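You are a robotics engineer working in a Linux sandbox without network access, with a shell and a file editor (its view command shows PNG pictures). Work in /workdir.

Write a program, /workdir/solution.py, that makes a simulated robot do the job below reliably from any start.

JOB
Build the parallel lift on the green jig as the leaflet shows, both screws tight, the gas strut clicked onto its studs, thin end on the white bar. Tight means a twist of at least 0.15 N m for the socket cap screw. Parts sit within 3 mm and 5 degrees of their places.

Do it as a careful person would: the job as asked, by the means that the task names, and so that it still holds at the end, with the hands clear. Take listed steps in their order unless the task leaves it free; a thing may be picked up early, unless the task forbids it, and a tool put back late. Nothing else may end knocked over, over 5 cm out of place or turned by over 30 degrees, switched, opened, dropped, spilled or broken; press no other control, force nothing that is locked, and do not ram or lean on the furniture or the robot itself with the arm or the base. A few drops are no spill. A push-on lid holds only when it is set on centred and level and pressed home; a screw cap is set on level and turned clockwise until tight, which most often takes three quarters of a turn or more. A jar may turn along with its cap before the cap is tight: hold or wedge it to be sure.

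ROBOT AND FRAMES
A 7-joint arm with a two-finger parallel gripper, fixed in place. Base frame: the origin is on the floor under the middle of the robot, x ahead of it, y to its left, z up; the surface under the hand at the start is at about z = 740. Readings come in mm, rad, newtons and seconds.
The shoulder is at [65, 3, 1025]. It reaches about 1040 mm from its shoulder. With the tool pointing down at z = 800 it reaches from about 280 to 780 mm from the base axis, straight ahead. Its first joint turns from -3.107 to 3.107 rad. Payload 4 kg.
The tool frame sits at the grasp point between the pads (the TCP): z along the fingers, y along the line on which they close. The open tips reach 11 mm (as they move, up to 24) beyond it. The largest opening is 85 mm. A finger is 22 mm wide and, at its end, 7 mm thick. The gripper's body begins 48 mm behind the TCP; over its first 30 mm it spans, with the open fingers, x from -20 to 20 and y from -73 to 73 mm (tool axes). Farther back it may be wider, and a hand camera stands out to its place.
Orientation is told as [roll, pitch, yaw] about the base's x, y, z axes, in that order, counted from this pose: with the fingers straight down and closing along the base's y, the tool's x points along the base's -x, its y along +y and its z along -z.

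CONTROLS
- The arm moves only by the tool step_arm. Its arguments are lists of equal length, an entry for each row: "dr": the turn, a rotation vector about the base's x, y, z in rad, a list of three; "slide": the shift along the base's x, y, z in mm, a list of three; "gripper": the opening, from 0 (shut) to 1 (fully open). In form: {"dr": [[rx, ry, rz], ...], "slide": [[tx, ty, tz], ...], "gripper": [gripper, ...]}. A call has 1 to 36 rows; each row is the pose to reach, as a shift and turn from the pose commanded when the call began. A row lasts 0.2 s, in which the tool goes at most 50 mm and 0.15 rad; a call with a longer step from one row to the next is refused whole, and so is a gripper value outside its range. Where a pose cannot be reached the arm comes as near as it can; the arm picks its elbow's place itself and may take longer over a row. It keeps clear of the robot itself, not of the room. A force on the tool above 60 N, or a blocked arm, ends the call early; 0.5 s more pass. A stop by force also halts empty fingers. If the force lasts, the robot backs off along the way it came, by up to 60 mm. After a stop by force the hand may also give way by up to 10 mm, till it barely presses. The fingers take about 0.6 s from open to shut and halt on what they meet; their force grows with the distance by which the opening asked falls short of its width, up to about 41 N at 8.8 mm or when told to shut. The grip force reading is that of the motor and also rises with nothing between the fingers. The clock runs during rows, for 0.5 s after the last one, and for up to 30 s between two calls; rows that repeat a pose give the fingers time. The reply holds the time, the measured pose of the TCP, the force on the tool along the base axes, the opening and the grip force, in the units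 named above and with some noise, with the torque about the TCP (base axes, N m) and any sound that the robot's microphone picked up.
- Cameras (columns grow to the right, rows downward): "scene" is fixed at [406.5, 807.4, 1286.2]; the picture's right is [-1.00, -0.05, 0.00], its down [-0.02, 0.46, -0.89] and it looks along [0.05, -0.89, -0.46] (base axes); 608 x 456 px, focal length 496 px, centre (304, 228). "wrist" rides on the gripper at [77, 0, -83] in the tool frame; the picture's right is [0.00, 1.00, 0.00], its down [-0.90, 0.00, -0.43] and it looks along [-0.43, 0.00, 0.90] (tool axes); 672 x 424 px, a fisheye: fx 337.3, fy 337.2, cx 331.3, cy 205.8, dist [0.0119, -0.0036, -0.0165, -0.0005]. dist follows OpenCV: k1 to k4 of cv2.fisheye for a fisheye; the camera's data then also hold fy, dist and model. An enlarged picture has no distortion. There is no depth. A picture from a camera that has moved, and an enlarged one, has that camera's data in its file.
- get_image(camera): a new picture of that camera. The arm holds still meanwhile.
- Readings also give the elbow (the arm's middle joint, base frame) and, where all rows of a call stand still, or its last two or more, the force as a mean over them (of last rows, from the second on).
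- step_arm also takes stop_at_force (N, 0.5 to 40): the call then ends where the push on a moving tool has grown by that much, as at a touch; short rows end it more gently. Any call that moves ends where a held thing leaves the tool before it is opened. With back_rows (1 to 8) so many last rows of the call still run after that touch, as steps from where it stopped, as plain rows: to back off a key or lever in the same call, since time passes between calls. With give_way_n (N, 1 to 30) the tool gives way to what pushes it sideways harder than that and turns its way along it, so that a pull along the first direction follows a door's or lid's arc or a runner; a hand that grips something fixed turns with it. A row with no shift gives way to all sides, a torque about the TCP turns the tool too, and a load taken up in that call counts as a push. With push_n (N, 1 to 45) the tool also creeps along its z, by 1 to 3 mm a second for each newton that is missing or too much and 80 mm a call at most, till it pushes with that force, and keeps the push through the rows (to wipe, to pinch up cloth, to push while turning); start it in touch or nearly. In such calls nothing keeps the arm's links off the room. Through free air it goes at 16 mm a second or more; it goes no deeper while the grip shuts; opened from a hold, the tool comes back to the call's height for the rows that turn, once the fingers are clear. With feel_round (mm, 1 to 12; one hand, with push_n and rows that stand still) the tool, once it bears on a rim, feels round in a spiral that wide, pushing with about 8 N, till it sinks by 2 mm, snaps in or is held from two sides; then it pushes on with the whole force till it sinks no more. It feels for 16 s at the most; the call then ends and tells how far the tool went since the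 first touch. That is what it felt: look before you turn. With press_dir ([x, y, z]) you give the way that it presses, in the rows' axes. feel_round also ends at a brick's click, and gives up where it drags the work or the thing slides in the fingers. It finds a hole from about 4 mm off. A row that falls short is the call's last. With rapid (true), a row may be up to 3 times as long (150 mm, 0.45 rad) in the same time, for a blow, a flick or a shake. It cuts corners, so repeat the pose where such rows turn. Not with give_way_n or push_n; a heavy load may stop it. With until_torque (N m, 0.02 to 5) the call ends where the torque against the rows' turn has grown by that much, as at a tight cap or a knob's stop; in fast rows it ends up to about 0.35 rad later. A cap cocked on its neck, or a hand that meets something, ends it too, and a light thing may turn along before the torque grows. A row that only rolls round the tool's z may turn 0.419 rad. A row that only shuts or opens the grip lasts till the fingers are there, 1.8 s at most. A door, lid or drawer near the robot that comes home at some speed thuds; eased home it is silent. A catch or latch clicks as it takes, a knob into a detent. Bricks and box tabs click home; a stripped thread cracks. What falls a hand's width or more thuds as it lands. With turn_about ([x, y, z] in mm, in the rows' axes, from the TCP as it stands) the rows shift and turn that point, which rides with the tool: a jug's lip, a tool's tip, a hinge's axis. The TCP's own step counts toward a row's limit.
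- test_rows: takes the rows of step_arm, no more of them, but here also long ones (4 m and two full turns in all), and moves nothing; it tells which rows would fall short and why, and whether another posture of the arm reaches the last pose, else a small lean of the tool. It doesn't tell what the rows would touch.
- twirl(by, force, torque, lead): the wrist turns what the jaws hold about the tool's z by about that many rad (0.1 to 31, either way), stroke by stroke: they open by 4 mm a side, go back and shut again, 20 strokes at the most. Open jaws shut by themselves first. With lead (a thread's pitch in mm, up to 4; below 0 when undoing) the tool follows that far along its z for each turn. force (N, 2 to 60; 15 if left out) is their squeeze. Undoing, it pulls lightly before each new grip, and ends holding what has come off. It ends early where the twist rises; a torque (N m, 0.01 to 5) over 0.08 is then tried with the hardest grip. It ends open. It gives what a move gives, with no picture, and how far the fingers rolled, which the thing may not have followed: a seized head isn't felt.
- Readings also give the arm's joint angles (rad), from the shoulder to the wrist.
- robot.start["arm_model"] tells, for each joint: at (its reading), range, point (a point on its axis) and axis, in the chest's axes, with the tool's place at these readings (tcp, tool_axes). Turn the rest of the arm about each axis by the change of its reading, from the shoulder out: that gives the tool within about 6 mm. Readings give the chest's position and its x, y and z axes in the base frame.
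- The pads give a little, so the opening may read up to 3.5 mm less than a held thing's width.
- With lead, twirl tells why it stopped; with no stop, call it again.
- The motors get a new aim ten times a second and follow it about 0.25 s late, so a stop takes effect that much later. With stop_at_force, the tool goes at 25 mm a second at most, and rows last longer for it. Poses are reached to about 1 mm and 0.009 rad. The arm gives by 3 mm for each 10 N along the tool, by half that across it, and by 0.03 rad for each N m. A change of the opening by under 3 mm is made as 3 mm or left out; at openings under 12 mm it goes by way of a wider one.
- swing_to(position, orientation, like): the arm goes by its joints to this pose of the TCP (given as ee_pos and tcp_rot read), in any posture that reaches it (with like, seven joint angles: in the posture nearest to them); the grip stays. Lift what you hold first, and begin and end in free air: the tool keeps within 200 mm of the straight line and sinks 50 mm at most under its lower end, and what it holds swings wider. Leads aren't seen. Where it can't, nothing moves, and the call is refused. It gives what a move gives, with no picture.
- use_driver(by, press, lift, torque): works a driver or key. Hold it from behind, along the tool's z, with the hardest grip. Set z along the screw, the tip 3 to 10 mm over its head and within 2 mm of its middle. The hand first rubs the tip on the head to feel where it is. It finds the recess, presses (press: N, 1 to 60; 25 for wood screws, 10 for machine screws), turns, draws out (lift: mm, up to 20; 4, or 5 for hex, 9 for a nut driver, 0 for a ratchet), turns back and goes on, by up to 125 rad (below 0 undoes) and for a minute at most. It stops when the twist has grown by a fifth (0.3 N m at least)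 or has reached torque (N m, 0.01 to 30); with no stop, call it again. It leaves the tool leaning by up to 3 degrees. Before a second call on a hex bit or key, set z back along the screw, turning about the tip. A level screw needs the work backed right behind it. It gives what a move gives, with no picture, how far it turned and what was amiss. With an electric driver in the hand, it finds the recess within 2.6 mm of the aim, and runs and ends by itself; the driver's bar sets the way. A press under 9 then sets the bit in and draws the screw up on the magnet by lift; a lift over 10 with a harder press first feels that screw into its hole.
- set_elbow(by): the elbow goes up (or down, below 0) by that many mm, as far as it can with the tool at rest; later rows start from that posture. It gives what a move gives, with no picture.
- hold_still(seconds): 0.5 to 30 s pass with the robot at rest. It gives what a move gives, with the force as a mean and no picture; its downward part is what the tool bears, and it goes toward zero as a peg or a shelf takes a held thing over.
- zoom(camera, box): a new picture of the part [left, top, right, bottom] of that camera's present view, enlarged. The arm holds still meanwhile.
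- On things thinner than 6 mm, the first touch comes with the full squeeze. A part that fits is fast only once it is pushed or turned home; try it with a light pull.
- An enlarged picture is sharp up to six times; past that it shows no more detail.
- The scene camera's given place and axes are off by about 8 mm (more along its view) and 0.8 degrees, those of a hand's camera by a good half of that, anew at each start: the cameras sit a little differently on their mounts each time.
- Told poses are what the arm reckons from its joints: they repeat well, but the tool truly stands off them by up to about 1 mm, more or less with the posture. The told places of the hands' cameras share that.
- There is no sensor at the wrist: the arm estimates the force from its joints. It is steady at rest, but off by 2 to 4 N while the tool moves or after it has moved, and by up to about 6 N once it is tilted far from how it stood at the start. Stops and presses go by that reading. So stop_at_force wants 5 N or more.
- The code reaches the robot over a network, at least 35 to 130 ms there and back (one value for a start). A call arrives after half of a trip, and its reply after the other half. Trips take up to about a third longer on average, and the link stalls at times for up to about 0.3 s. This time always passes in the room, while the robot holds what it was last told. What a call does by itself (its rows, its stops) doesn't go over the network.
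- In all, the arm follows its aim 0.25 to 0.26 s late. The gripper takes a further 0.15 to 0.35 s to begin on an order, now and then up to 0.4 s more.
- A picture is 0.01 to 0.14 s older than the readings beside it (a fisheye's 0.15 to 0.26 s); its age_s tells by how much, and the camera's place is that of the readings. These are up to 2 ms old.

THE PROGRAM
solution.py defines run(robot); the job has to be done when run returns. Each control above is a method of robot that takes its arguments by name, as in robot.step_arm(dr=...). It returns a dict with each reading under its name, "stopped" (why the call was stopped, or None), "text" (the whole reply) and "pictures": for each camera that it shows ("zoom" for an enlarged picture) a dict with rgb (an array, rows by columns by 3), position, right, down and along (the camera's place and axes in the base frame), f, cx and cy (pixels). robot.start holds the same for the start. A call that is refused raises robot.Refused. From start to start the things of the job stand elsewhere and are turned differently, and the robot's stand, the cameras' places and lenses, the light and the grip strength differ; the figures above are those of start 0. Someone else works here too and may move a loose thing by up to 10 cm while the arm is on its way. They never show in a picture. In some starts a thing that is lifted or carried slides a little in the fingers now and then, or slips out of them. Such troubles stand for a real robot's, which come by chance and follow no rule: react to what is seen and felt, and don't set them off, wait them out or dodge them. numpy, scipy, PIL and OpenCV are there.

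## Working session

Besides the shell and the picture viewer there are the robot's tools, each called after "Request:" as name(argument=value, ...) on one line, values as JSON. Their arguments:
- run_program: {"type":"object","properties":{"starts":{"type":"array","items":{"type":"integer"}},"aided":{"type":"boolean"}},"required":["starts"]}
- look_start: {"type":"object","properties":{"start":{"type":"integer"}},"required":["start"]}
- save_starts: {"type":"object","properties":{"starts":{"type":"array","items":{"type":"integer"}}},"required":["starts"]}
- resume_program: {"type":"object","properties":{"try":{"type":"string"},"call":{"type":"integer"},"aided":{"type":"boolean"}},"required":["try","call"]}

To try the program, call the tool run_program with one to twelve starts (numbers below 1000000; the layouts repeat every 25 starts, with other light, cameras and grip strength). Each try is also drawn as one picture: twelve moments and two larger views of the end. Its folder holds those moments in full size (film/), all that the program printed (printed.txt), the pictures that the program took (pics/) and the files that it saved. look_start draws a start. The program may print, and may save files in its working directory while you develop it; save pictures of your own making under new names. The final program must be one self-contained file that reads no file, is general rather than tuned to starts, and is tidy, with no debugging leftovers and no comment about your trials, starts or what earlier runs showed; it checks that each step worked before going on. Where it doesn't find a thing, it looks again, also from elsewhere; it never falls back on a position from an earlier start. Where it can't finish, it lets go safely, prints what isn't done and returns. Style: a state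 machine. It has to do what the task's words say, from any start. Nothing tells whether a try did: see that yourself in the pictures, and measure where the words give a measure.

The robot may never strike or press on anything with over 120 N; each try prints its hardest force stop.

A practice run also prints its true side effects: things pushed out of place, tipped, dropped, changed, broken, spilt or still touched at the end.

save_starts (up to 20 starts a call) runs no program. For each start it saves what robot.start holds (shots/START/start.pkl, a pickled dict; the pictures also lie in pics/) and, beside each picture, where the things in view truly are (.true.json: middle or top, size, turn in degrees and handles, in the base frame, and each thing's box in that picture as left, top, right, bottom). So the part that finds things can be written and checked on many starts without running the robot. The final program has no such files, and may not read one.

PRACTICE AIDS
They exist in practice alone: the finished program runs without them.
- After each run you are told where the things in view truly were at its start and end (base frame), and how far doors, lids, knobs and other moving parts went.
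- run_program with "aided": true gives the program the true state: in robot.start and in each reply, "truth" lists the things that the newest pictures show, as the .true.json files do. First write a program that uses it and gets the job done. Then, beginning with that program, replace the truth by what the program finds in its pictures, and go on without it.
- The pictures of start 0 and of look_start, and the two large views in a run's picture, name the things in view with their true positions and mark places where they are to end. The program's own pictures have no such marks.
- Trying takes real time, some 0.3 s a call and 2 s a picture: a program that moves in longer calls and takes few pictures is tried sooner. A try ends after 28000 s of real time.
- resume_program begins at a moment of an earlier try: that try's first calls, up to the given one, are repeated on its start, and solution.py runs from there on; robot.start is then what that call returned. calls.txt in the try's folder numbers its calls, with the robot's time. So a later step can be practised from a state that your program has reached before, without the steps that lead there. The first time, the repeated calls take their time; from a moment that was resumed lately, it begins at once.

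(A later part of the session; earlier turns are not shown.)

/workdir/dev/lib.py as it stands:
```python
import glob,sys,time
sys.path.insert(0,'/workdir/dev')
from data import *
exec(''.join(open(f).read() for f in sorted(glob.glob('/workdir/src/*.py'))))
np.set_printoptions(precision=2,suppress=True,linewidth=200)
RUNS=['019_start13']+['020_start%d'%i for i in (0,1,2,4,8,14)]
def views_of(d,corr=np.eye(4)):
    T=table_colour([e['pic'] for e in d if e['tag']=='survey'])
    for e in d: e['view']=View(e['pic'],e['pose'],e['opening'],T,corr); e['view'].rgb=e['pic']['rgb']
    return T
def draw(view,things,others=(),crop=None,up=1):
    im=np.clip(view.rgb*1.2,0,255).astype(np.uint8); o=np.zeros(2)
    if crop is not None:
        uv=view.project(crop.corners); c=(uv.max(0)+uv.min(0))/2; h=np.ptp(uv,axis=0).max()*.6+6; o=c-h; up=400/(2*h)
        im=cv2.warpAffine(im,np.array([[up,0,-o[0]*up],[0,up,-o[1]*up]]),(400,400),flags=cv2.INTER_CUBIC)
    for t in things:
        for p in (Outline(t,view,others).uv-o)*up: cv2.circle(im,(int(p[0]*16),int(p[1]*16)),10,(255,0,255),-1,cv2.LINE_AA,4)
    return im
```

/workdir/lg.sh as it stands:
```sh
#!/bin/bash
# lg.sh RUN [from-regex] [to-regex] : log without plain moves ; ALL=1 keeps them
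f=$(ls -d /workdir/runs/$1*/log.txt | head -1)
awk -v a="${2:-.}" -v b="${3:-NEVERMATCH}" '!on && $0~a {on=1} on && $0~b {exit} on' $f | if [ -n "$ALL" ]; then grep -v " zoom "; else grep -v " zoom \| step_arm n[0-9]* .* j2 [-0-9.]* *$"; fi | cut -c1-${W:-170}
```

```bash
cd /workdir; sed -n 1201,1340p runs/036_start41/log.txt | cut -c1-175
```

```text
== aim bush 2 after call 618
   #619 step_arm n36  pos [606.   31.3 896.8] F [ 2.2  1.  -0.2] w 22.8 j2 0.73  
      HELD flanged bush at [618.0, 22.0, 880.0] in tool [-0.84 -0.33  0.24] yaw -75.0 tilt 16 belief tilt 17
   #620 step_arm n7  pos [592.4  20.5 902. ] F [ 1.9 -0.1 -1.9] w 22.8 j2 0.75  
      HELD flanged bush at [603.0, 9.0, 886.0] in tool [-0.61 -0.73 -0.12] yaw -66.0 tilt 2 belief tilt 0
   #621 zoom pic133
      fit r4.0 f2 dowel [637.02 -24.41 773.68] yaw 0.0 sc 0.32 sh 0.36 wk 0.00 share 0.60 moved [-1.85  1.85  0.  ] turn 0.0 pics [133]
   #622 zoom pic134
      SLIDE 0.0
== insert bush 2 after call 622
   #623 step_arm n9  pos [627.7 -15.4 830.8] F [ 2.4  2.3 -0.4] w 22.8 j2 0.79  
      HELD flanged bush at [638.0, -27.0, 815.0] in tool [-0.68 -0.94 -0.35] yaw -67.0 tilt 2 belief tilt 0
   #624 step_arm n4  pos [626.9 -14.6 831.7] F [ 2.5  1.8 -0.8] w 22.8 j2 0.78  
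      HELD flanged bush at [637.0, -26.0, 816.0] in tool [-0.64 -0.94 -0.65] yaw -67.0 tilt 2 belief tilt 0
   #625 step_arm n4  pos [626.9 -14.6 831.7] F [ 2.5  1.8 -0.8] w 22.8 j2 0.78  
      HELD flanged bush at [637.0, -26.0, 816.0] in tool [-0.64 -0.94 -0.65] yaw -67.0 tilt 2 belief tilt 0
   #626 step_arm n4  pos [628.3 -14.8 830.8] F [2.1 1.4 0.1] w 22.8 j2 0.78  
      HELD flanged bush at [639.0, -26.0, 815.0] in tool [-0.68 -0.38 -0.35] yaw -67.0 tilt 2 belief tilt 0
   #627 step_arm n4  pos [627.  -14.6 831.7] F [2.1 0.8 0.9] w 22.8 j2 0.78  
      HELD flanged bush at [637.0, -26.0, 816.0] in tool [-0.6  -1.01 -0.71] yaw -67.0 tilt 2 belief tilt 0
   #628 step_arm n1  pos [627.3 -15.1 828.7] F [ 1.9  0.2 -0.7] w 22.8 j2 0.78  
      HELD flanged bush at [638.0, -26.0, 813.0] in tool [-0.69 -0.15 -0.58] yaw -67.0 tilt 2 belief tilt 0
   #629 step_arm n1  pos [627.6 -14.9 826.2] F [ 1.1  0.6 -0.4] w 22.8 j2 0.78  
      HELD flanged bush at [638.0, -26.0, 810.0] in tool [-0.21 -0.47 -0.41] yaw -67.0 tilt 2 belief tilt 0
   #630 step_arm n1  pos [627.6 -14.7 824.5] F [1.8 1.4 0.4] w 22.8 j2 0.78  
      HELD flanged bush at [638.0, -26.0, 808.0] in tool [-0.01 -0.66 -0.15] yaw -67.0 tilt 2 belief tilt 0
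   #631 step_arm n1  pos [627.6 -14.7 820.9] F [ 0.5  1.6 -1.1] w 22.8 j2 0.77  
      HELD flanged bush at [638.0, -26.0, 805.0] in tool [-0.56 -0.65 -0.42] yaw -67.0 tilt 1 belief tilt 0
   #632 step_arm n1  pos [627.6 -14.8 819.2] F [ 0.5  0.3 -0.7] w 22.8 j2 0.77  
      HELD flanged bush at [638.0, -26.0, 803.0] in tool [-0.25 -0.56 -0.35] yaw -67.0 tilt 1 belief tilt 0
   #633 step_arm n1  pos [627.6 -14.9 816.4] F [ 0.   0.  -0.6] w 22.8 j2 0.77  
      HELD flanged bush at [638.0, -26.0, 800.0] in tool [-0.03 -0.49 -0.32] yaw -67.0 tilt 1 belief tilt 0
   #634 step_arm n1  pos [627.5 -14.7 814. ] F [ 0.9 -0.7 -1.3] w 22.8 j2 0.77  
      HELD flanged bush at [638.0, -26.0, 798.0] in tool [-0.49 -0.58 -0.32] yaw -67.0 tilt 1 belief tilt 0
   #635 step_arm n1  pos [627.5 -14.6 811.5] F [ 0.4 -0.7 -1.8] w 22.8 j2 0.76  
      HELD flanged bush at [638.0, -26.0, 795.0] in tool [-0.05 -0.62 -0.03] yaw -67.0 tilt 1 belief tilt 0
   #636 step_arm n1  pos [627.5 -14.6 809.3] F [ 0.5 -1.3 -1.2] w 22.8 j2 0.76  
      HELD flanged bush at [638.0, -26.0, 793.0] in tool [-0.25 -0.64 -0.12] yaw -67.0 tilt 1 belief tilt 0
   #637 step_arm n1  pos [627.4 -14.8 808.2] F [-1.2 -0.5  2.5] w 22.8 j2 0.76  
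      HELD flanged bush at [638.0, -26.0, 792.0] in tool [-0.27 -0.44 -0.24] yaw -67.0 tilt 1 belief tilt 0
   #638 step_arm n1  pos [627.7 -15.1 808. ] F [-0.9 -0.3  5.6] w 22.8 j2 0.76  
      HELD flanged bush at [638.0, -26.0, 792.0] in tool [-0.19 -0.44 -0.73] yaw -67.0 tilt 0 belief tilt 0
   #639 step_arm n1  pos [627.7 -15.1 808. ] F [-0.5 -0.7  7.1] w 22.8 j2 0.76  
      HELD flanged bush at [638.0, -26.0, 792.0] in tool [-0.11 -0.47 -0.76] yaw -67.0 tilt 0 belief tilt 0
   #640 step_arm n1  pos [627.9 -15.2 807.8] F [-0.9 -0.3 10.7] w 22.8 j2 0.76  
      HELD flanged bush at [638.0, -26.0, 792.0] in tool [-0.09 -0.45 -1.08] yaw -67.0 tilt 1 belief tilt 1
   #641 step_arm n1  pos [628.  -15.  807.9] F [-0.3 -1.2 12.7] w 22.8 j2 0.77  
      HELD flanged bush at [638.0, -26.0, 792.0] in tool [ 0.05 -0.62 -1.  ] yaw -67.0 tilt 1 belief tilt 1
   #642 step_arm n1  pos [628.3 -15.2 807.6] F [-0.7 -1.2 15.5] w 22.8 j2 0.77  
      HELD flanged bush at [638.0, -26.0, 792.0] in tool [-0.   -0.72 -1.47] yaw -67.0 tilt 2 belief tilt 1
   #643 step_arm n1  pos [628.3 -15.2 807.5] F [ 0.8 -1.3 16.7] w 22.8 j2 0.77  
      HELD flanged bush at [639.0, -26.0, 792.0] in tool [-0.32 -0.07 -0.91] yaw -67.0 tilt 2 belief tilt 1
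   #644 step_arm n1  pos [628.3 -15.2 807.4] F [ 0.4 -1.1 18.4] w 22.8 j2 0.77  
      HELD flanged bush at [639.0, -26.0, 792.0] in tool [-0.37 -0.08 -0.97] yaw -67.0 tilt 2 belief tilt 1
   #645 step_arm n1  pos [628.4 -15.2 807.7] F [ 2.1 -1.   2.2] w 22.8 j2 0.77  
      HELD flanged bush at [639.0, -26.0, 792.0] in tool [-0.48 -0.09 -0.75] yaw -67.0 tilt 2 belief tilt 0
   #646 step_arm n2  pos [627.1 -15.3 806.7] F [-0.9 -0.7 -0.6] w 37.1 j2 0.77  
      HELD flanged bush at [639.0, -26.0, 792.0] in tool [-1.76  0.9  -0.45] yaw -66.0 tilt 2 belief tilt 0
   #647 step_arm n2  pos [627.4 -15.4 827. ] F [ 0.3  0.8 -0.9] w 37.1 j2 0.78  
== choose bush 2 after call 647
   #648 set_elbow n0 {'by': 200} pos [627.8 -15.3 826.8] F [ 1.7  0.2 -0.5] w 37.1 j2 0.26  
   move bush [744.39 141.5  749.85] final cost 0.4+0.4+2.8 open 36.8 36.8 from [693.98   0.22 768.58  -1.22  -0.28  -0.11] to [567.29  -0.03 806.58   2.38  -0.76  -0.8 ]
== press_home bush 2 after call 648
   #649 step_arm n33  pos [639.3 -26.  835.1] F [ 1.5  0.6 -0.4] w 13.3 j2 -0.13  
   #650 step_arm n1  pos [639.  -25.9 832.3] F [ 1.1 -0.3  0.7] w 13.3 j2 -0.13  
   #651 step_arm n1  pos [638.8 -25.7 829.9] F [1.5 0.8 0.6] w 13.3 j2 -0.13  
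   #652 step_arm n1  pos [638.9 -25.6 829.4] F [0.8 1.1 2.7] w 13.3 j2 -0.13  
   #653 step_arm n1  pos [639.1 -25.8 829.2] F [0.4 1.  6.9] w 13.3 j2 -0.13  
   #654 step_arm n1  pos [639.  -25.8 829.1] F [-0.5  0.4 11.3] w 13.3 j2 -0.13  
   #655 step_arm n1  pos [639.3 -26.1 829.2] F [-0.7  0.6 15.3] w 13.3 j2 -0.13  
   #656 step_arm n1  pos [639.6 -26.  829.2] F [-0.6  0.4 21.1] w 13.6 j2 -0.13  
   #657 step_arm n1  pos [639.6 -25.6 829.2] F [-0.1  1.1 22. ] w 13.6 j2 -0.13  
   #658 step_arm n1  pos [639.5 -25.6 829. ] F [-0.5  1.3 26.5] w 13.6 j2 -0.13  
   #659 step_arm n1  pos [639.4 -25.6 828.9] F [ 1.   1.3 28.1] w 13.6 j2 -0.13  
   #660 step_arm n1  pos [639.5 -25.6 828.9] F [-0.6  1.3 32.4] w 13.9 j2 -0.13  
   #661 step_arm n1  pos [639.2 -25.7 829.1] F [-1.   0.4 34.3] w 10.9 j2 -0.13  
   #662 step_arm n1  pos [639.3 -25.8 829.1] F [-2.3  0.5 38.3] w 10.9 j2 -0.13  
   #663 step_arm n1  pos [639.2 -25.8 829.1] F [-2.5 -0.1 41.2] w 10.9 j2 -0.13  
   #664 step_arm n1  pos [639.2 -25.8 829.1] F [-2.6  0.5 45.3] w 10.9 j2 -0.13  
   #665 step_arm n1  pos [639.1 -25.7 829.1] F [-2.6 -0.2 48.2] w 10.9 j2 -0.13  
   #666 step_arm n1  pos [639.1 -25.8 829.1] F [-3.   0.5 52.3] w 10.9 j2 -0.13  
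   #667 step_arm n1  pos [639.2 -25.8 829.1] F [-4.1  0.5 55.4] w 10.9 j2 -0.13  
   #668 step_arm n1  pos [637.9 -26.3 829.2] F [1.5 0.2 1.3] w 13.3 j2 -0.13 stopped in row 1: the held thing left the tool; the commanded pose is now the measured one 
      TEXT 0]] | stopped in row 1: the held thing left the tool; the commanded pose is now the measured one
   #669 step_arm n1  pos [639.1 -26.2 829.2] F [-0.1 -0.1  4. ] w 13.3 j2 -0.13  
   #670 step_arm n1  pos [639.  -26.3 829.1] F [ 0.3 -0.3  7.3] w 13.3 j2 -0.13  
   #671 step_arm n1  pos [639.2 -26.3 829.1] F [ 0.2 -0.3  9.7] w 13.3 j2 -0.13  
   #672 step_arm n1  pos [639.2 -26.3 829.1] F [ 1.  -0.2 13.6] w 13.3 j2 -0.13  
   #673 step_arm n1  pos [639.5 -26.2 829.1] F [ 0.4 -0.4 16.4] w 13.3 j2 -0.13  
   #674 step_arm n1  pos [639.1 -25.8 829.2] F [ 1.1  0.  21.1] w 13.3 j2 -0.13  
   #675 step_arm n1  pos [639.6 -26.  829.1] F [ 2.  -0.2 22.6] w 13.6 j2 -0.13  
   #676 step_arm n1  pos [639.5 -25.9 828.9] F [-0.7 -0.2 27.8] w 13.6 j2 -0.12  
   #677 step_arm n1  pos [639.4 -25.9 828.9] F [-0.5  0.3 30.3] w 13.6 j2 -0.12  
   #678 step_arm n1  pos [639.4 -25.9 828.9] F [-2.3  0.3 34.7] w 13.6 j2 -0.12  
   #679 step_arm n1  pos [639.3 -25.9 828.9] F [-2.6  1.  37.7] w 13.6 j2 -0.12  
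   #680 step_arm n1  pos [639.3 -25.8 828.9] F [-3.1  0.4 41.8] w 13.9 j2 -0.12  
   #681 step_arm n1  pos [639.3 -25.8 828.9] F [-3.1  1.  44.6] w 13.9 j2 -0.12  
   #682 step_arm n1  pos [639.3 -25.8 828.9] F [-4.8  1.1 48.9] w 13.9 j2 -0.12  
   #683 step_arm n1  pos [639.7 -25.9 828.8] F [-3.4  1.2 54.4] w 18.4 j2 -0.13  
   #684 step_arm n1  pos [638.4 -26.1 829.4] F [ 1.5 -0.3  0.4] w 12.9 j2 -0.12  
   #685 step_arm n1  pos [639.6 -26.  829.1] F [0.5 0.3 2.6] w 12.9 j2 -0.12  
   #686 step_arm n1  pos [639.5 -26.  829.1] F [0.1 0.  5.6] w 13.3 j2 -0.12  
   #687 step_arm n1  pos [639.9 -26.  829.1] F [ 0.  -0.1  8.8] w 13.3 j2 -0.12  
   #688 step_arm n1  pos [639.8 -25.9 829.1] F [-0.1  0.5 11.7] w 13.3 j2 -0.12  
   #689 step_arm n1  pos [640.  -25.9 829. ] F [ 0.2  0.9 16.8] w 13.3 j2 -0.12  
   #690 step_arm n1  pos [639.7 -25.5 829.1] F [-0.2  0.7 21.4] w 13.3 j2 -0.12  
   #691 step_arm n1  pos [640.2 -25.3 829.1] F [-1.   0.5 32.6] w 13.3 j2 -0.12  
   #692 step_arm n1  pos [640.1 -25.5 829. ] F [-0.6  0.7 27.7] w 13.3 j2 -0.12  
   #693 step_arm n1  pos [640.1 -25.4 829. ] F [-2.4  0.9 32.5] w 13.3 j2 -0.12  
   #694 step_arm n1  pos [640.1 -25.5 829. ] F [-2.7  1.3 35. ] w 13.6 j2 -0.12  
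   #695 step_arm n1  pos [640.  -25.4 828.9] F [-2.9  1.  37.8] w 13.6 j2 -0.12  
   #696 step_arm n1  pos [640.  -25.5 828.9] F [-3.7  1.5 41.8] w 13.6 j2 -0.12  
   #697 step_arm n1  pos [640.  -25.7 828.9] F [-3.8  1.9 44.8] w 13.6 j2 -0.12  
   #698 step_arm n1  pos [639.9 -25.7 828.9] F [-4.3  1.5 48.9] w 13.9 j2 -0.12  
   #699 step_arm n1  pos [639.9 -25.7 828.9] F [-4.2  2.  51.6] w 13.9 j2 -0.12  
   #700 step_arm n1  pos [639.9 -26.  827.4] F [-4.6  1.6 53.3] w 26.9 j2 -0.12  
   #701 step_arm n1  pos [639.1 -25.7 829.2] F [-0.4  0.3  1.8] w 13.3 j2 -0.12 stopped in row 1: the held thing left the tool; the commanded pose is now the measured one 
      TEXT 0]] | stopped in row 1: the held thing left the tool; the commanded pose is now the measured one
   #702 step_arm n1  pos [639.5 -25.7 829.1] F [-0.9  0.1  3.9] w 13.3 j2 -0.12  
   #703 step_arm n1  pos [639.6 -25.9 829.1] F [-1.4  0.7  7.9] w 13.3 j2 -0.12  
   #704 step_arm n1  pos [639.9 -26.1 829.3] F [-0.9  0.8 12.8] w 13.3 j2 -0.12  
   #705 step_arm n1  pos [640.1 -26.  829.3] F [-0.9  0.1 13.6] w 13.3 j2 -0.12  
   #706 step_arm n1  pos [640.4 -26.  829.3] F [-0.7  0.6 16.8] w 13.3 j2 -0.12  
   #707 step_arm n1  pos [640.3 -25.9 829.3] F [-0.8  0.7 21.8] w 13.3 j2 -0.12  
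   #708 step_arm n1  pos [641.  -25.8 829.2] F [-1.1  0.9 24.4] w 13.3 j2 -0.12  
   #709 step_arm n1  pos [641.  -26.  829.1] F [-0.3  0.9 27.7] w 13.3 j2 -0.12  
   #710 step_arm n1  pos [640.9 -26.  829.1] F [ 1.3  0.7 29.7] w 13.3 j2 -0.12  
   #711 step_arm n1  pos [640.8 -26.1 829.1] F [ 0.4  1.2 33.8] w 13.3 j2 -0.12  
   #712 step_arm n1  pos [640.7 -26.2 829.1] F [ 1.5  1.3 36.2] w 13.6 j2 -0.12  
   #713 step_arm n1  pos [640.6 -26.2 829.1] F [ 2.4  1.3 39.9] w 13.6 j2 -0.12  
   #714 step_arm n1  pos [640.6 -26.1 829.1] F [ 2.6  0.8 42.7] w 13.6 j2 -0.12  
   #715 step_arm n1  pos [640.5 -26.3 829.1] F [ 2.2  1.2 46.8] w 13.9 j2 -0.12  
   #716 step_arm n1  pos [640.5 -26.2 829.1] F [ 1.9  0.7 49.8] w 13.9 j2 -0.12  
   #717 step_arm n1  pos [640.1 -26.3 829.1] F [ 1.   1.  54.3] w 13.9 j2 -0.12  
   #718 step_arm n1  pos [639.1 -26.4 829.3] F [ 0.5  0.4 -0.3] w 13.3 j2 -0.12 stopped in row 1: the held thing left the tool; the commanded pose is now the measured one 
      TEXT 0]] | stopped in row 1: the held thing left the tool; the commanded pose is now the measured one
   #719 step_arm n2  pos [639.1 -26.3 829.3] F [ 0.6  0.3 -0.6] w 20.4 j2 -0.12  
   #720 step_arm n1  pos [639.2 -26.1 841.1] F [ 1.7 -0.1 -0.4] w 20.4 j2 -0.12  
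   PUSHED proud 17.38
!! press_home Trouble('the bush 2 is not home (17.4 mm off its height)')
```

```bash
cd /workdir; sed -n 2217,2262p runs/036_start41/log.txt | cut -c1-200; grep -n "centre_bar" -A7 runs/036_start41/log.txt | grep "fit\|==" | cut -c1-170; cat runs/036_start41/printed.txt
```

```text
== press_home bush 2 after call 1257
   #1258 step_arm n16  pos [639.8 -27.9 835.7] F [ 0.2  0.1 -0.7] w 12.9 j2 -0.04  
   #1259 step_arm n1  pos [639.4 -27.2 833.4] F [1.4 0.4 0. ] w 12.9 j2 -0.04  
   #1260 step_arm n1  pos [639.6 -27.2 831.3] F [1.  0.9 1. ] w 12.9 j2 -0.04  
   #1261 step_arm n1  pos [639.7 -27.2 829.3] F [1.5 1.3 0.2] w 12.9 j2 -0.04  
   #1262 step_arm n1  pos [640.  -27.2 829.1] F [0.7 1.3 4. ] w 12.9 j2 -0.04  
   #1263 step_arm n1  pos [640.1 -27.3 829.1] F [1.4 1.1 5.9] w 12.9 j2 -0.04  
   #1264 step_arm n1  pos [640.9 -27.6 829.3] F [ 2.5  1.2 10.6] w 12.9 j2 -0.04  
   #1265 step_arm n1  pos [641.1 -27.7 829.1] F [ 2.   0.2 13.3] w 12.9 j2 -0.04  
   #1266 step_arm n1  pos [641.1 -27.8 829.1] F [ 1.  -0.3 17.5] w 12.9 j2 -0.04  
   #1267 step_arm n1  pos [641.1 -27.9 829. ] F [ 1.   0.3 20.4] w 12.9 j2 -0.04  
   #1268 step_arm n1  pos [641.1 -27.9 829. ] F [ 0.8 -0.3 24.5] w 12.9 j2 -0.04  
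   #1269 step_arm n1  pos [641. -28. 829.] F [ 1.   0.3 27.3] w 13.3 j2 -0.04  
   #1270 step_arm n1  pos [640.9 -28.1 829. ] F [ 0.8 -0.3 31.1] w 13.3 j2 -0.04  
   #1271 step_arm n1  pos [641.  -28.1 828.9] F [-0.2 -0.3 34.4] w 13.3 j2 -0.04  
   #1272 step_arm n1  pos [640.7 -28.  828.8] F [ 0.1 -0.5 38.4] w 13.6 j2 -0.04  
   #1273 step_arm n1  pos [640.6 -28.  828.8] F [ 0.  -1.1 41.1] w 13.6 j2 -0.04  
   #1274 step_arm n1  pos [640.6 -28.  828.8] F [-1.7 -1.  45.7] w 13.6 j2 -0.04  
   #1275 step_arm n1  pos [640.7 -28.  828.8] F [-1.9 -1.8 48.4] w 13.6 j2 -0.04  
   #1276 step_arm n1  pos [640.6 -28.1 828.7] F [-2.3 -1.  50.7] w 13.9 j2 -0.06  
   #1277 step_arm n1  pos [638.9 -27.9 821.2] F [-1.2  1.   3.4] w 13.6 j2 -0.06 stopped in row 1: the force on the tool passed its limit at 104 N (the readings are from after the stop); the commanded
      TEXT 0.0, 1.0]] | stops so far: 3, the hardest at 104 N | stopped in row 1: the force on the tool passed its limit at 104 N (the readings are from after the stop); the commanded pose is now the 
   #1278 step_arm n1  pos [640.8 -27.9 822.1] F [1.1 0.4 2.5] w 12.9 j2 -0.06  
   #1279 step_arm n1  pos [640.4 -28.2 821.9] F [1.1 0.  5. ] w 13.3 j2 -0.06  
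   #1280 step_arm n1  pos [640.  -28.4 821.7] F [-0.2  0.   9.1] w 13.3 j2 -0.06  
   #1281 step_arm n1  pos [639.8 -28.5 821.5] F [-0.3 -0.8 12.4] w 13.3 j2 -0.06  
   #1282 step_arm n1  pos [639.8 -28.5 821.5] F [-1.3 -0.8 15.6] w 13.3 j2 -0.06  
   #1283 step_arm n1  pos [639.6 -28.5 821.3] F [-1.1 -0.2 17.9] w 13.3 j2 -0.06  
   #1284 step_arm n1  pos [639.4 -28.3 820.5] F [-1.2 -0.8 21.2] w 13.3 j2 -0.06  
   #1285 step_arm n1  pos [639.9 -28.1 819.2] F [-0.6  0.1 22.2] w 13.6 j2 -0.06  
   #1286 step_arm n1  pos [640.  -28.1 816.7] F [-0.1  0.2 22.3] w 13.6 j2 -0.06  
   #1287 step_arm n1  pos [639.7 -28.3 814.4] F [ 0.3  0.1 22.9] w 13.6 j2 -0.06  
   #1288 step_arm n1  pos [639.7 -28.  812.3] F [ 1.1  0.2 23.9] w 13.6 j2 -0.06  
   #1289 step_arm n1  pos [639.5 -28.1 810.3] F [ 0.8  0.5 24.7] w 13.6 j2 -0.06  
   #1290 step_arm n1  pos [639.5 -28.1 810.3] F [-0.7  0.5 28.6] w 13.6 j2 -0.06  
   #1291 step_arm n1  pos [639.4 -28.1 810.3] F [-1.   1.2 31.5] w 13.6 j2 -0.06  
   #1292 step_arm n1  pos [639.4 -28.2 810.2] F [-3.   1.2 36.2] w 13.6 j2 -0.06  
   #1293 step_arm n1  pos [639.3 -28.2 810.2] F [-2.3  1.2 39. ] w 13.6 j2 -0.06  
   #1294 step_arm n1  pos [639.3 -28.1 810.2] F [-4.1  1.2 43.5] w 13.9 j2 -0.06  
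   #1295 step_arm n1  pos [639.5 -28.2 810.2] F [-4.4  1.1 46.1] w 12.9 j2 -0.06  
   #1296 step_arm n1  pos [639.5 -28.2 810.2] F [-4.1  1.2 49.9] w 12.2 j2 -0.06  
   #1297 step_arm n1  pos [639.2 -28.1 810.4] F [1.3 0.4 1.2] w 13.6 j2 -0.05 stopped in row 1: the held thing left the tool; the commanded pose is now the measured one 
      TEXT 0]] | stops so far: 3, the hardest at 104 N | stopped in row 1: the held thing left the tool; the commanded pose is now the measured one
   #1298 step_arm n2  pos [640.  -27.5 810.1] F [ 1.  -0.2  1. ] w 19.7 j2 -0.05  
   #1299 step_arm n1  pos [640.  -28.3 822.1] F [ 2.4 -0.8 -0.7] w 19.7 j2 -0.05  
   PUSHED proud 0.18
488:== centre_bar plain bar after call 281
491-      fit r3.0 f- dowel [ 563.35 -275.25  773.68] yaw 0.0 sc 0.90 sh 0.60 wk 0.00 share 0.63 moved [ 0.15 -0.55  0.  ] turn 0.0 pics [37]
492-      fit r4.5 f2 plain bar [ 601.56 -151.51  770.18] yaw -107.0 sc 0.28 sh 0.48 wk 0.00 share 0.31 moved [ 0.54 -1.08  0.  ] turn 0.0 pics [37]
495-      fit r3.0 f- dowel [639.15 -25.98 773.68] yaw 0.0 sc 0.90 sh 0.60 wk 0.00 share 0.63 moved [0.28 0.28 0.  ] turn 0.0 pics [38]
768:== centre_bar white bar after call 409
771-      fit r3.0 f- dowel [ 653.94 -275.82  773.68] yaw 0.0 sc 0.90 sh 0.61 wk 0.00 share 0.64 moved [ 0.9  -1.08  0.  ] turn 0.0 pics [77]
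772-      fit r4.5 f2 white bar [ 691.89 -151.09  779.78] yaw -107.0 sc 0.28 sh 0.54 wk 0.00 share 0.20 moved [ 0.87 -0.71  0.  ] turn 0.0 pics [77]
775-      fit r3.0 f- dowel [730.88 -26.22 773.68] yaw 0.0 sc 0.90 sh 0.65 wk 0.00 share 0.64 moved [ 1.61 -0.2   0.  ] turn 0.0 pics [78]
790:== centre_bar white bar after call 426
793-      fit r3.0 f- dowel [ 654.09 -275.61  773.68] yaw 0.0 sc 0.90 sh 0.62 wk 0.00 share 0.64 moved [ 1.05 -0.87  0.  ] turn 0.0 pics [79]
794-      fit r4.5 f2 white bar [ 691.82 -150.97  779.78] yaw -107.0 sc 0.28 sh 0.54 wk 0.00 share 0.20 moved [ 0.8  -0.59  0.  ] turn 0.0 pics [79]
797-      fit r3.0 f- dowel [731.25 -26.37 773.68] yaw 0.0 sc 0.90 sh 0.64 wk 0.00 share 0.64 moved [ 1.98 -0.35  0.  ] turn 0.0 pics [80]
aim: the arm did not get where it was sent (None)
aim: the bush has left the fingers
take: the bush has been moved
aim: the bush has left the fingers
press_home: the bush 2 is not home (17.4 mm off its height)
press_home: the bush 2 is not home (19.4 mm off its height)
press_home: the bush 2 is not home (19.1 mm off its height)
press_home: the bush 2 is not home (19.1 mm off its height)
press_home: the bush 2 is not home (18.8 mm off its height)
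aim: the arm did not get where it was sent (None)
aim: the arm did not get where it was sent (None)
leave_on_table: the arm did not get where it was sent (None)
The lift is built.
```

```bash
cd /workdir; for r in runs/028_* runs/030_* runs/033_* runs/035_* runs/036_*; do echo -n "$r: "; awk '/^== press_home bush/{on=1; mx=0; n=0; first=""} /^==/ && !/press_home bush/{on=0} on && /step_arm/ { s=$0; sub(/.*F \[/,"",s); sub(/\].*/,"",s); split(s,a," "); if (a[3]+0>mx) mx=a[3]+0; p=$0; sub(/.*pos \[/,"",p); sub(/\].*/,"",p); split(p,b," "); if (a[3]+0>5 && first=="") first=b[3]; if (first!="" && b[3]<first-3 && f3=="") f3=a[3]; if (b[3]>811.5 && a[3]+0>need) need=a[3]+0 } on && /PUSHED/{printf "(%.0f need %.0f max %.0f pr %s) ", first-810, need, mx, $3; need=0; f3=""}' $r/log.txt; echo; done
```

```text
runs/028_start1: (14 need 28 max 41 pr 0.03) (11 need 19 max 49 pr 0.41) (11 need 22 max 50 pr 0.31) (11 need 20 max 48 pr 0.51) 
runs/028_start2: (14 need 24 max 49 pr 0.26) (12 need 29 max 50 pr 0.16) (11 need 16 max 48 pr 0.56) (14 need 26 max 49 pr 0.26) 
runs/028_start3: (13 need 32 max 45 pr 0.14) (9 need 17 max 48 pr 0.24) (13 need 28 max 48 pr -0.06) (13 need 33 max 49 pr 0.24) 
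runs/028_start4: (11 need 31 max 48 pr 0.53) (13 need 29 max 49 pr 0.13) (9 need 22 max 49 pr 0.03) (14 need 24 max 48 pr -0.07) 
runs/028_start5: (12 need 25 max 49 pr 0.28) (11 need 23 max 51 pr -0.02) (10 need 30 max 47 pr 0.18) (13 need 20 max 53 pr 0.28) 
runs/028_start8: (10 need 17 max 41 pr 0.26) (9 need 16 max 47 pr 0.34) (10 need 28 max 49 pr 0.04) (11 need 23 max 51 pr 0.34) 
runs/030_start10: 
runs/030_start11: (13 need 22 max 50 pr 0.39) (9 need 21 max 49 pr 0.09) (13 need 34 max 50 pr 0.19) (10 need 22 max 50 pr 0.29) 
runs/030_start12: (14 need 36 max 47 pr 0.10) (10 need 28 max 54 pr 0.30) (9 need 25 max 49 pr 0.10) (10 need 15 max 50 pr 0.20) 
runs/030_start6: (11 need 22 max 48 pr 0.44) (14 need 27 max 50 pr 0.04) (15 need 30 max 50 pr 0.14) (11 need 30 max 50 pr 0.24) 
runs/030_start7: (11 need 26 max 47 pr 0.25) (9 need 16 max 48 pr 0.15) (10 need 23 max 50 pr 0.15) (10 need 23 max 49 pr 0.65) 
runs/030_start9: 
runs/033_start13: 
runs/033_start14: (11 need 19 max 44 pr 0.34) (11 need 17 max 45 pr 0.12) (13 need 29 max 48 pr 0.02) (13 need 18 max 44 pr 0.12) 
runs/033_start15: (15 need 31 max 48 pr 0.27) (9 need 19 max 46 pr 0.37) (11 need 17 max 49 pr 0.17) (10 need 13 max 51 pr 0.27) 
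runs/033_start16: (13 need 26 max 45 pr 0.44) (10 need 15 max 51 pr 0.24) (9 need 17 max 46 pr 0.24) (10 need 13 max 46 pr 0.14) 
runs/033_start17: (11 need 27 max 51 pr 0.30) (10 need 19 max 52 pr 0.30) (11 need 17 max 47 pr 0.50) (11 need 28 max 49 pr 0.50) 
runs/033_start18: (14 need 35 max 49 pr -0.24) (13 need 24 max 49 pr 0.35) (11 need 15 max 50 pr 0.35) (11 need 26 max 50 pr 0.35) 
runs/035_start26: (14 need 41 max 46 pr -0.24) (11 need 16 max 47 pr 0.44) (13 need 22 max 44 pr 0.04) 
runs/035_start28: (10 need 23 max 47 pr 0.15) (10 need 19 max 50 pr 0.05) (15 need 22 max 46 pr -0.05) 
runs/035_start31: (14 need 24 max 48 pr 0.31) (14 need 28 max 49 pr -0.09) (12 need 22 max 48 pr 0.21) (11 need 17 max 48 pr 0.21) 
runs/035_start33: (11 need 28 max 46 pr -0.17) (9 need 14 max 47 pr -0.09) (10 need 26 max 42 pr 0.31) (8 need 14 max 49 pr -0.09) 
runs/035_start37: (15 need 34 max 45 pr 0.45) (10 need 15 max 46 pr 0.35) (10 need 14 max 46 pr 0.05) (14 need 28 max 47 pr 0.15) 
runs/035_start41: (13 need 20 max 45 pr -1.14) (14 need 25 max 48 pr 0.26) (17 need 16 max 47 pr 0.46) (13 need 18 max 48 pr 0.26) 
runs/036_start26: (15 need 33 max 40 pr 0.74) (11 need 19 max 49 pr 0.42) (15 need 22 max 45 pr 0.52) (13 need 22 max 49 pr 0.12) 
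runs/036_start28: (12 need 24 max 48 pr 0.13) (11 need 23 max 49 pr -0.07) (12 need 20 max 46 pr 0.03) (13 need 24 max 32 pr 0.13) 
runs/036_start31: (13 need 23 max 48 pr 0.08) (12 need 18 max 48 pr 0.28) (13 need 23 max 48 pr 0.38) (16 need 28 max 48 pr 0.08) 
runs/036_start33: (11 need 30 max 48 pr -0.25) (11 need 12 max 46 pr -0.17) (10 need 23 max 46 pr 0.23) (10 need 13 max 48 pr 0.13) 
runs/036_start37: (14 need 33 max 44 pr 0.26) (9 need 17 max 48 pr 0.36) (10 need 25 max 47 pr 0.56) (15 need 31 max 45 pr 0.06) 
runs/036_start41: (14 need 27 max 50 pr 0.58) (19 need 55 max 55 pr 17.38) (19 need 55 max 55 pr 17.38) (19 need 53 max 53 pr 19.38) (19 need 57 max 57 pr 18.78) (19 need 55 max 55 pr 19.08) (19 need 57 max 57 pr 18.48) (19 need 56 max 56 pr 19.08) (19 need 56 max 56 pr 18.68) (19 need 55 max 55 pr 18.78) (19 need 51 max 51 pr 0.18) (15 need 17 max 46 pr 0.18) (17 need 27 max 48 pr 0.08) 
```

```bash
cd /workdir; cat runs/036_start28/printed.txt; W=220 ./lg.sh 036_start28 "== choose strut" | grep -v "^       [a-z]" | sed -n 1,60p
```

```text
take: the plain bar has been moved
aim: the arm did not get where it was sent (None)
aim: the arm did not get where it was sent (None)
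inspect: the plate is not where it was seen
inspect: the plate cannot be reached
aim: the arm did not get where it was sent (None)
take: the open fingers met something
take: the open fingers met something
take: the open fingers met something
take: the open fingers met something
take: the open fingers met something
take: the open fingers met something
take: the open fingers met something
take: the open fingers met something
take: the open fingers met something
Not done: strut
== choose strut after call 1018
   move strut [ 816.44 -385.31  748.01] stage cost 1.1+0.5+27.1 open 31.6 31.6 from [867.63  -0.56 766.27   0.4    0.29  -0.69] to [777.36  -0.5  766.27   0.84   0.56  -0.5 ]
== inspect strut after call 1018
      fit r7.0 f- strut [ 816.38 -386.21  748.01] yaw -99.7 sc 0.74 sh 0.37 wk 0.00 share 0.34 moved [-0.05 -0.9   0.  ] turn 0.6 pics [185, 186]
      fit r7.0 f6 strut [ 816.73 -386.14  746.74] yaw -99.6 sc 0.77 sh 0.26 wk 0.02 share 0.48 moved [ 0.34  0.07 -1.27] turn 1.3 pics [185, 186, 187, 188, 189, 190]
      fit r2.3 f6 strut [ 816.73 -386.14  746.74] yaw -99.6 sc 0.77 sh 0.26 wk 0.02 share 0.48 moved [0. 0. 0.] turn 0.0 pics [185, 186, 187, 188, 189, 190]
      fit r7.0 f6 strut [ 816.6  -386.66  749.58] yaw 168.8 sc 0.67 sh 0.16 wk 0.75 share 0.47 moved [ 0.22 -0.44  1.57] turn 1.6 pics [185, 186, 187, 188, 189, 190]
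      fit r2.3 f6 strut [ 816.7  -386.15  749.26] yaw 168.5 sc 0.68 sh 0.16 wk 0.73 share 0.46 moved [ 0.09  0.5  -0.32] turn 1.1 pics [185, 186, 187, 188, 189, 190]
      fit r7.0 f6 strut [ 816.63 -386.26  749.76] yaw -10.1 sc 0.72 sh 0.16 wk 0.73 share 0.46 moved [ 0.24 -0.05  1.75] turn 2.6 pics [185, 186, 187, 188, 189, 190]
      fit r2.3 f6 strut [ 816.36 -386.04  749.9 ] yaw -9.8 sc 0.69 sh 0.17 wk 0.67 share 0.46 moved [-0.27  0.22  0.15] turn 3.1 pics [185, 186, 187, 188, 189, 190]
      fit r7.0 f6 strut [ 816.92 -385.56  748.94] yaw 170.0 sc 0.73 sh 0.18 wk 0.02 share 0.46 moved [0.53 0.65 0.93] turn 1.2 pics [185, 186, 187, 188, 189, 190]
      fit r2.3 f6 strut [ 816.95 -385.58  748.84] yaw 170.0 sc 0.73 sh 0.18 wk 0.03 share 0.46 moved [ 0.03 -0.03 -0.1 ] turn 0.5 pics [185, 186, 187, 188, 189, 190]
      fit r7.0 f6 strut [ 816.37 -386.13  749.86] yaw -9.6 sc 0.72 sh 0.18 wk 0.05 share 0.46 moved [-0.01  0.08  1.85] turn 2.7 pics [185, 186, 187, 188, 189, 190]
      fit r2.3 f6 strut [ 816.35 -386.11  749.88] yaw -9.5 sc 0.72 sh 0.19 wk 0.06 share 0.46 moved [-0.02  0.02  0.02] turn 0.9 pics [185, 186, 187, 188, 189, 190]
      fit r7.0 f6 strut [ 816.76 -386.14  745.53] yaw 154.3 sc 0.76 sh 0.27 wk 0.02 share 0.49 moved [ 0.38  0.07 -2.48] turn 1.2 pics [185, 186, 187, 188, 189, 190]
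      fit r2.3 f6 strut [ 816.76 -386.14  745.53] yaw 154.3 sc 0.76 sh 0.27 wk 0.02 share 0.49 moved [0. 0. 0.] turn 0.0 pics [185, 186, 187, 188, 189, 190]
      fit r2.0 f- strut [ 816.45 -386.32  748.01] yaw -99.7 sc 0.77 sh 0.22 wk 0.00 share 0.48 moved [-0.27 -0.18  0.  ] turn 0.2 pics [185, 186, 187, 188, 189, 190]
   move strut [ 816.45 -386.32  748.01] stage cost 1.1+0.5+27.1 open 31.6 31.6 from [867.32  -0.56 766.27   0.39   0.29  -0.69] to [776.97  -0.5  766.27   0.83   0.55  -0.51]
   cpu 8 s
== take strut after call 1030
      fit r3.0 f4 strut [ 816.68 -386.23  747.04] yaw -99.6 sc 0.78 sh 0.25 wk 0.00 share 0.48 moved [ 0.23  0.09 -0.96] turn 0.1 pics [185, 186, 187, 188, 189, 190, 191]
      fit r0.5 f- strut [ 815.94 -386.15  747.04] yaw -99.3 sc 0.82 sh 0.30 wk 0.00 share 0.22 moved [-0.74  0.09  0.  ] turn 0.3 pics [191]
   #1034 step_arm n8 {'stop_at_force': 8.0} pos [ 796.2 -460.9  775.9] F [-3.1 -2.1 -0.1] w 31.6 j2 -0.58 stopped in row 5: the force on the tool changed by as much as was asked; the commanded pose now lies on the row's 
      TEXT 0]] | stops so far: 1, the hardest at 60 N | stopped in row 5: the force on the tool changed by as much as was asked; the commanded pose now lies on the row's line, as far along as the tool got
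!! take Trouble('the open fingers met something')
== recover strut after call 1034
   #1036 set_elbow n0 {'by': 200} pos [ 796.5 -461.   841.8] F [-0.3 -2.4 -0.9] w 31.2 j2 -0.27  
== survey strut after call 1036
== find_parts strut after call 1056
   cpu 8 s
== choose strut after call 1056
   move strut [ 818.51 -386.83  748.01] stage cost 1.1+0.5+27.1 open 31.6 31.6 from [871.64  -0.56 766.27   0.42   0.31  -0.69] to [781.51  -0.5  766.27   0.86   0.57  -0.49]
== inspect strut after call 1056
      fit r7.0 f- strut [ 817.42 -386.88  748.01] yaw -99.1 sc 0.76 sh 0.31 wk 0.00 share 0.34 moved [-1.09 -0.05  0.  ] turn 1.1 pics [202, 203]
      fit r7.0 f6 strut [ 818.16 -386.9   746.76] yaw -98.9 sc 0.83 sh 0.25 wk 0.01 share 0.41 moved [ 0.74 -0.01 -1.25] turn 0.4 pics [202, 203, 204, 205, 206, 207]
      fit r2.3 f6 strut [ 818.17 -386.91  746.72] yaw -98.9 sc 0.83 sh 0.25 wk 0.00 share 0.41 moved [ 0.01 -0.01 -0.04] turn 0.4 pics [202, 203, 204, 205, 206, 207]
      fit r7.0 f6 strut [ 818.35 -386.81  749.58] yaw 168.0 sc 0.67 sh 0.18 wk 0.63 share 0.41 moved [0.92 0.07 1.57] turn 10.1 pics [202, 203, 204, 205, 206, 207]
      fit r2.3 f6 strut [ 817.64 -386.89  751.39] yaw 165.2 sc 0.66 sh 0.20 wk 0.52 share 0.41 moved [-0.71 -0.08  1.8 ] turn 6.4 pics [202, 203, 204, 205, 206, 207]
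      fit r7.0 f6 strut [ 817.51 -386.88  749.69] yaw -8.9 sc 0.71 sh 0.17 wk 0.69 share 0.41 moved [0.09 0.   1.69] turn 4.9 pics [202, 203, 204, 205, 206, 207]
      fit r2.3 f6 strut [ 817.46 -386.96  749.96] yaw -9.0 sc 0.70 sh 0.18 wk 0.64 share 0.42 moved [-0.05 -0.08  0.26] turn 2.5 pics [202, 203, 204, 205, 206, 207]
      fit r7.0 f6 strut [ 817.55 -386.99  749.93] yaw 170.7 sc 0.74 sh 0.18 wk 0.07 share 0.41 moved [ 0.12 -0.11  1.93] turn 4.1 pics [202, 203, 204, 205, 206, 207]
      fit r2.3 f6 strut [ 817.5  -387.07  750.2 ] yaw 170.8 sc 0.74 sh 0.18 wk 0.07 share 0.41 moved [-0.04 -0.07  0.27] turn 0.5 pics [202, 203, 204, 205, 206, 207]
      fit r7.0 f6 strut [ 817.4  -386.95  749.96] yaw -9.3 sc 0.74 sh 0.19 wk 0.08 share 0.41 moved [-0.02 -0.07  1.95] turn 4.8 pics [202, 203, 204, 205, 206, 207]
      fit r2.3 f6 strut [ 817.41 -386.94  749.98] yaw -9.3 sc 0.74 sh 0.19 wk 0.10 share 0.41 moved [0.01 0.01 0.02] turn 0.8 pics [202, 203, 204, 205, 206, 207]
      fit r7.0 f6 strut [ 817.9  -386.88  745.58] yaw 161.3 sc 0.80 sh 0.27 wk 0.02 share 0.41 moved [ 0.48 -0.   -2.42] turn 1.4 pics [202, 203, 204, 205, 206, 207]
      fit r2.3 f6 strut [ 817.9  -386.88  745.58] yaw 161.3 sc 0.80 sh 0.26 wk 0.02 share 0.41 moved [0. 0. 0.] turn 0.0 pics [202, 203, 204, 205, 206, 207]
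      fit r2.0 f- strut [ 817.63 -387.02  748.01] yaw -99.2 sc 0.81 sh 0.22 wk 0.00 share 0.41 moved [-0.54 -0.12  0.  ] turn 0.3 pics [202, 203, 204, 205, 206, 207]
   move strut [ 817.63 -387.02  748.01] stage cost 1.1+0.5+27.1 open 31.6 31.6 from [869.38  -0.56 766.27   0.4    0.29  -0.69] to [779.1   -0.5  766.27   0.84   0.56  -0.5 ]
   cpu 8 s
== take strut after call 1068
      fit r3.0 f4 strut [ 817.84 -387.25  747.65] yaw -99.1 sc 0.83 sh 0.23 wk 0.00 share 0.41 moved [ 0.21 -0.22 -0.36] turn 0.2 pics [202, 203, 204, 205, 206, 207, 208]
      fit r0.5 f- strut [ 817.78 -387.38  747.65] yaw -99.1 sc 0.80 sh 0.35 wk 0.00 share 0.22 moved [-0.06 -0.13  0.  ] turn 0.0 pics [208]
   #1072 step_arm n8 {'stop_at_force': 8.0} pos [ 797.8 -462.8  775.2] F [-3.  -1.2  0.8] w 31.6 j2 -0.63 stopped in row 5: the force on the tool changed by as much as was asked; the commanded pose now lies on the row's 
      TEXT 0]] | stops so far: 1, the hardest at 60 N | stopped in row 5: the force on the tool changed by as much as was asked; the commanded pose now lies on the row's line, as far along as the tool got
!! take Trouble('the open fingers met something')
== recover strut after call 1072
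   #1074 set_elbow n0 {'by': 200} pos [ 798.3 -463.2  843. ] F [-1.6 -1.1 -0.6] w 31.6 j2 -0.07  
== survey strut after call 1074
== find_parts strut after call 1094
   cpu 10 s
```

```bash
cd /workdir/dev; cat show.py | head -40; python3 show.py 036_start28 185 186 187 191
```

```text
"""show.py RUN pic pic ...: pictures with the last fit that used each drawn in"""
from lib import *
SH={s.name: s for s in (JIG, DOWEL, BUSH, SCREW, PLAIN_BAR, WHITE_BAR, PLATE, STRUT, DOWEL_BOARD, PLATE_REST, KEY_BOARD, KEY, LEAFLET)}
def data(run):
    return pickle.load(open(glob.glob(f'/workdir/runs/{run}*/data.pkl')[0],'rb'))
def view(D,k):
    e=D['pics'][k]; p=dict(e['pic']); p['rgb']=cv2.imdecode(p['png'],1)
    v=View(p,e['pose'],e['opening'],D['colour'],D['corr']); v.rgb=p['rgb']; return v
if __name__=='__main__':
    D=data(sys.argv[1]); ims=[]
    for k in map(int,sys.argv[2:]):
        v=view(D,k); F={f[0]:f for f in D['fits'] if k in f[3] and f[0] in SH}
        ims.append(draw(v,[Thing(SH[f[0]],f[2]) for f in F.values()]))
    sheet(ims,cols=min(len(ims),3),size=440)
```

View /tmp/a.png

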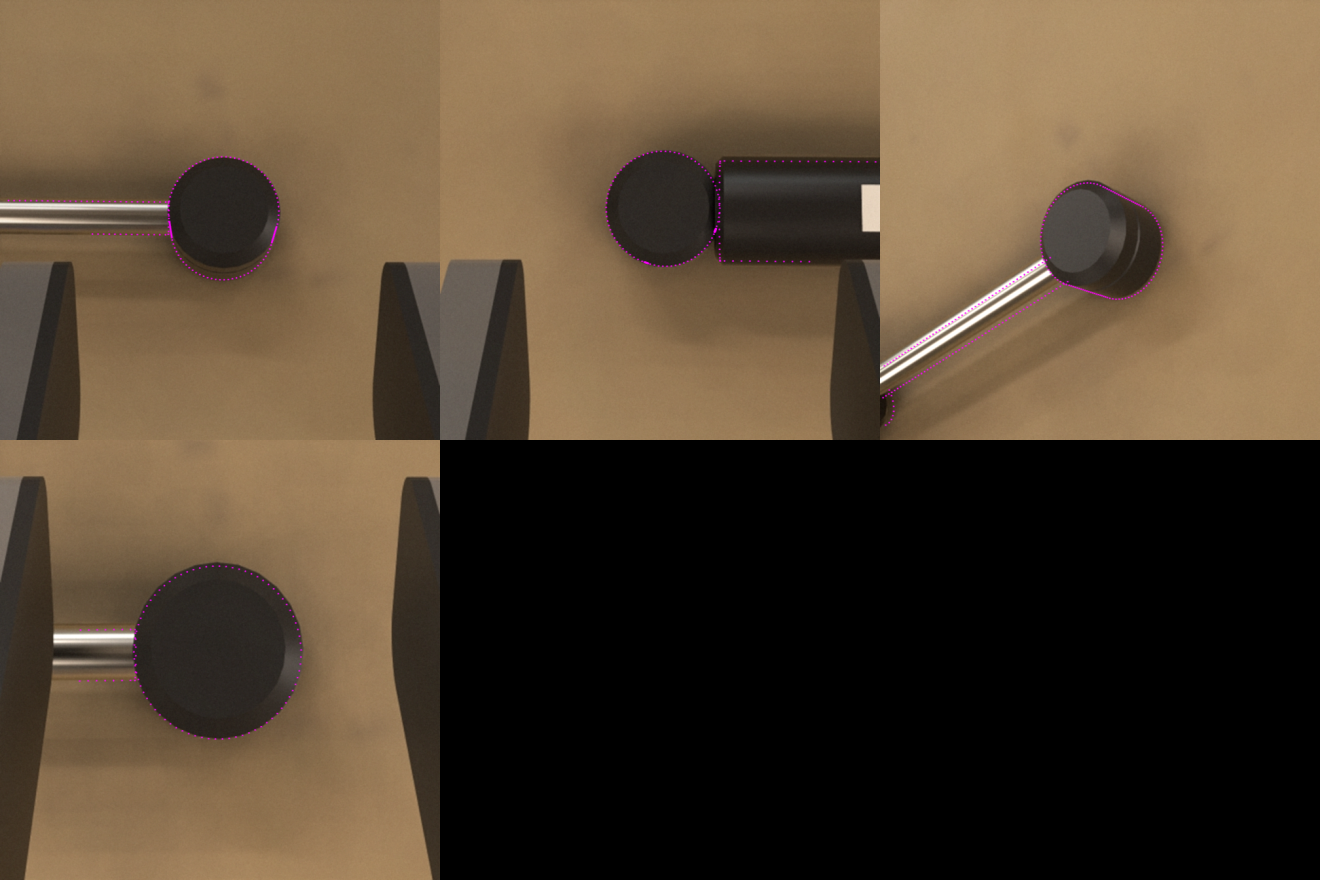

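```bash
cd /workdir; cat runs/036_start31/printed.txt | uniq -c; W=220 ./lg.sh 036_start31 "== choose screw 2" | grep -v "^       [a-z]" | grep -v "fit r" | sed -n 1,50p
```

```text
      1 aim: the arm did not get where it was sent (stopped in row 16: the held thing left the tool; the commanded pose is now the measured one)
      2 inspect: the dowel is not where it was seen
      1 aim: the arm did not get where it was sent (stopped in row 20: the held thing left the tool; the commanded pose is now the measured one)
      1 insert: the arm did not get where it was sent (None)
      1 aim: the arm did not get where it was sent (None)
      1 tighten: there is no free way
      8 survey: the arm cannot look over the table
      1 Not done: screw 2, strut
== choose screw 2 after call 1052
   #1053 set_elbow n0 {'by': 200} pos [ 588.  -282.1  837.5] F [0.5 1.6 0.4] w 26.8 j2 -0.24  
   move screw [ 545.4  -420.95  746.92] final cost 0.3+1.6+2.5 open 18.0 27 from [646.23  -0.73 767.76   1.88   0.24   0.08] to [599.22  -0.49 818.73  -2.26   0.91  -0.74]
== tighten screw 2 after call 1053
   #1060 twirl n0 {'by': 25, 'force': 15, 'torque': 0.25, 'lead': 1.25} pos [ 607.2 -274.6  823.5] F [-0.7 -0.4  1.5] w 20.8 j2 0.81  
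      TEXT 0]] | fingers rolled: 15.882 | strokes: 6
   #1061 twirl n0 {'by': 25, 'force': 15, 'torque': 0.25, 'lead': 1.25} pos [ 607.4 -275.   820. ] F [-0.4 -1.2  0. ] w 19.6 j2 0.76  
      TEXT 0]] | fingers rolled: 15.533 | strokes: 6
   #1062 twirl n0 {'by': 25, 'force': 15, 'torque': 0.25, 'lead': 1.25} pos [ 606.9 -274.7  818.7] F [ 0.  -1.   1.3] w 19.6 j2 0.76 the twist at the wrist rose to the torque asked for 
      TEXT 0]] | fingers rolled: 5.62 | strokes: 6 | stopped: the twist at the wrist rose to the torque asked for
!! tighten Trouble('there is no free way')
== recover screw 2 after call 1064
   #1066 set_elbow n0 {'by': 200} pos [ 607.2 -274.9  842.4] F [-0.1 -1.   0.7] w 0.0 j2 0.42  
== survey screw 2 after call 1066
!! survey Trouble('the arm cannot look over the table')
== recover screw 2 after call 1066
   #1067 set_elbow n0 {'by': 200} pos [ 607.1 -275.1  842.5] F [ 0.6 -0.5  1.3] w 0.0 j2 0.24  
== survey screw 2 after call 1067
!! survey Trouble('the arm cannot look over the table')
== recover screw 2 after call 1067
== survey screw 2 after call 1067
!! survey Trouble('the arm cannot look over the table')
== recover screw 2 after call 1067
== survey screw 2 after call 1067
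!! survey Trouble('the arm cannot look over the table')
== recover screw 2 after call 1067
== survey screw 2 after call 1067
!! survey Trouble('the arm cannot look over the table')
== recover screw 2 after call 1067
== survey screw 2 after call 1067
!! survey Trouble('the arm cannot look over the table')
== recover screw 2 after call 1067
== survey screw 2 after call 1067
!! survey Trouble('the arm cannot look over the table')
== recover screw 2 after call 1067
== survey screw 2 after call 1067
!! survey Trouble('the arm cannot look over the table')
== recover screw 2 after call 1067
== give_up screw 2 after call 1067
```

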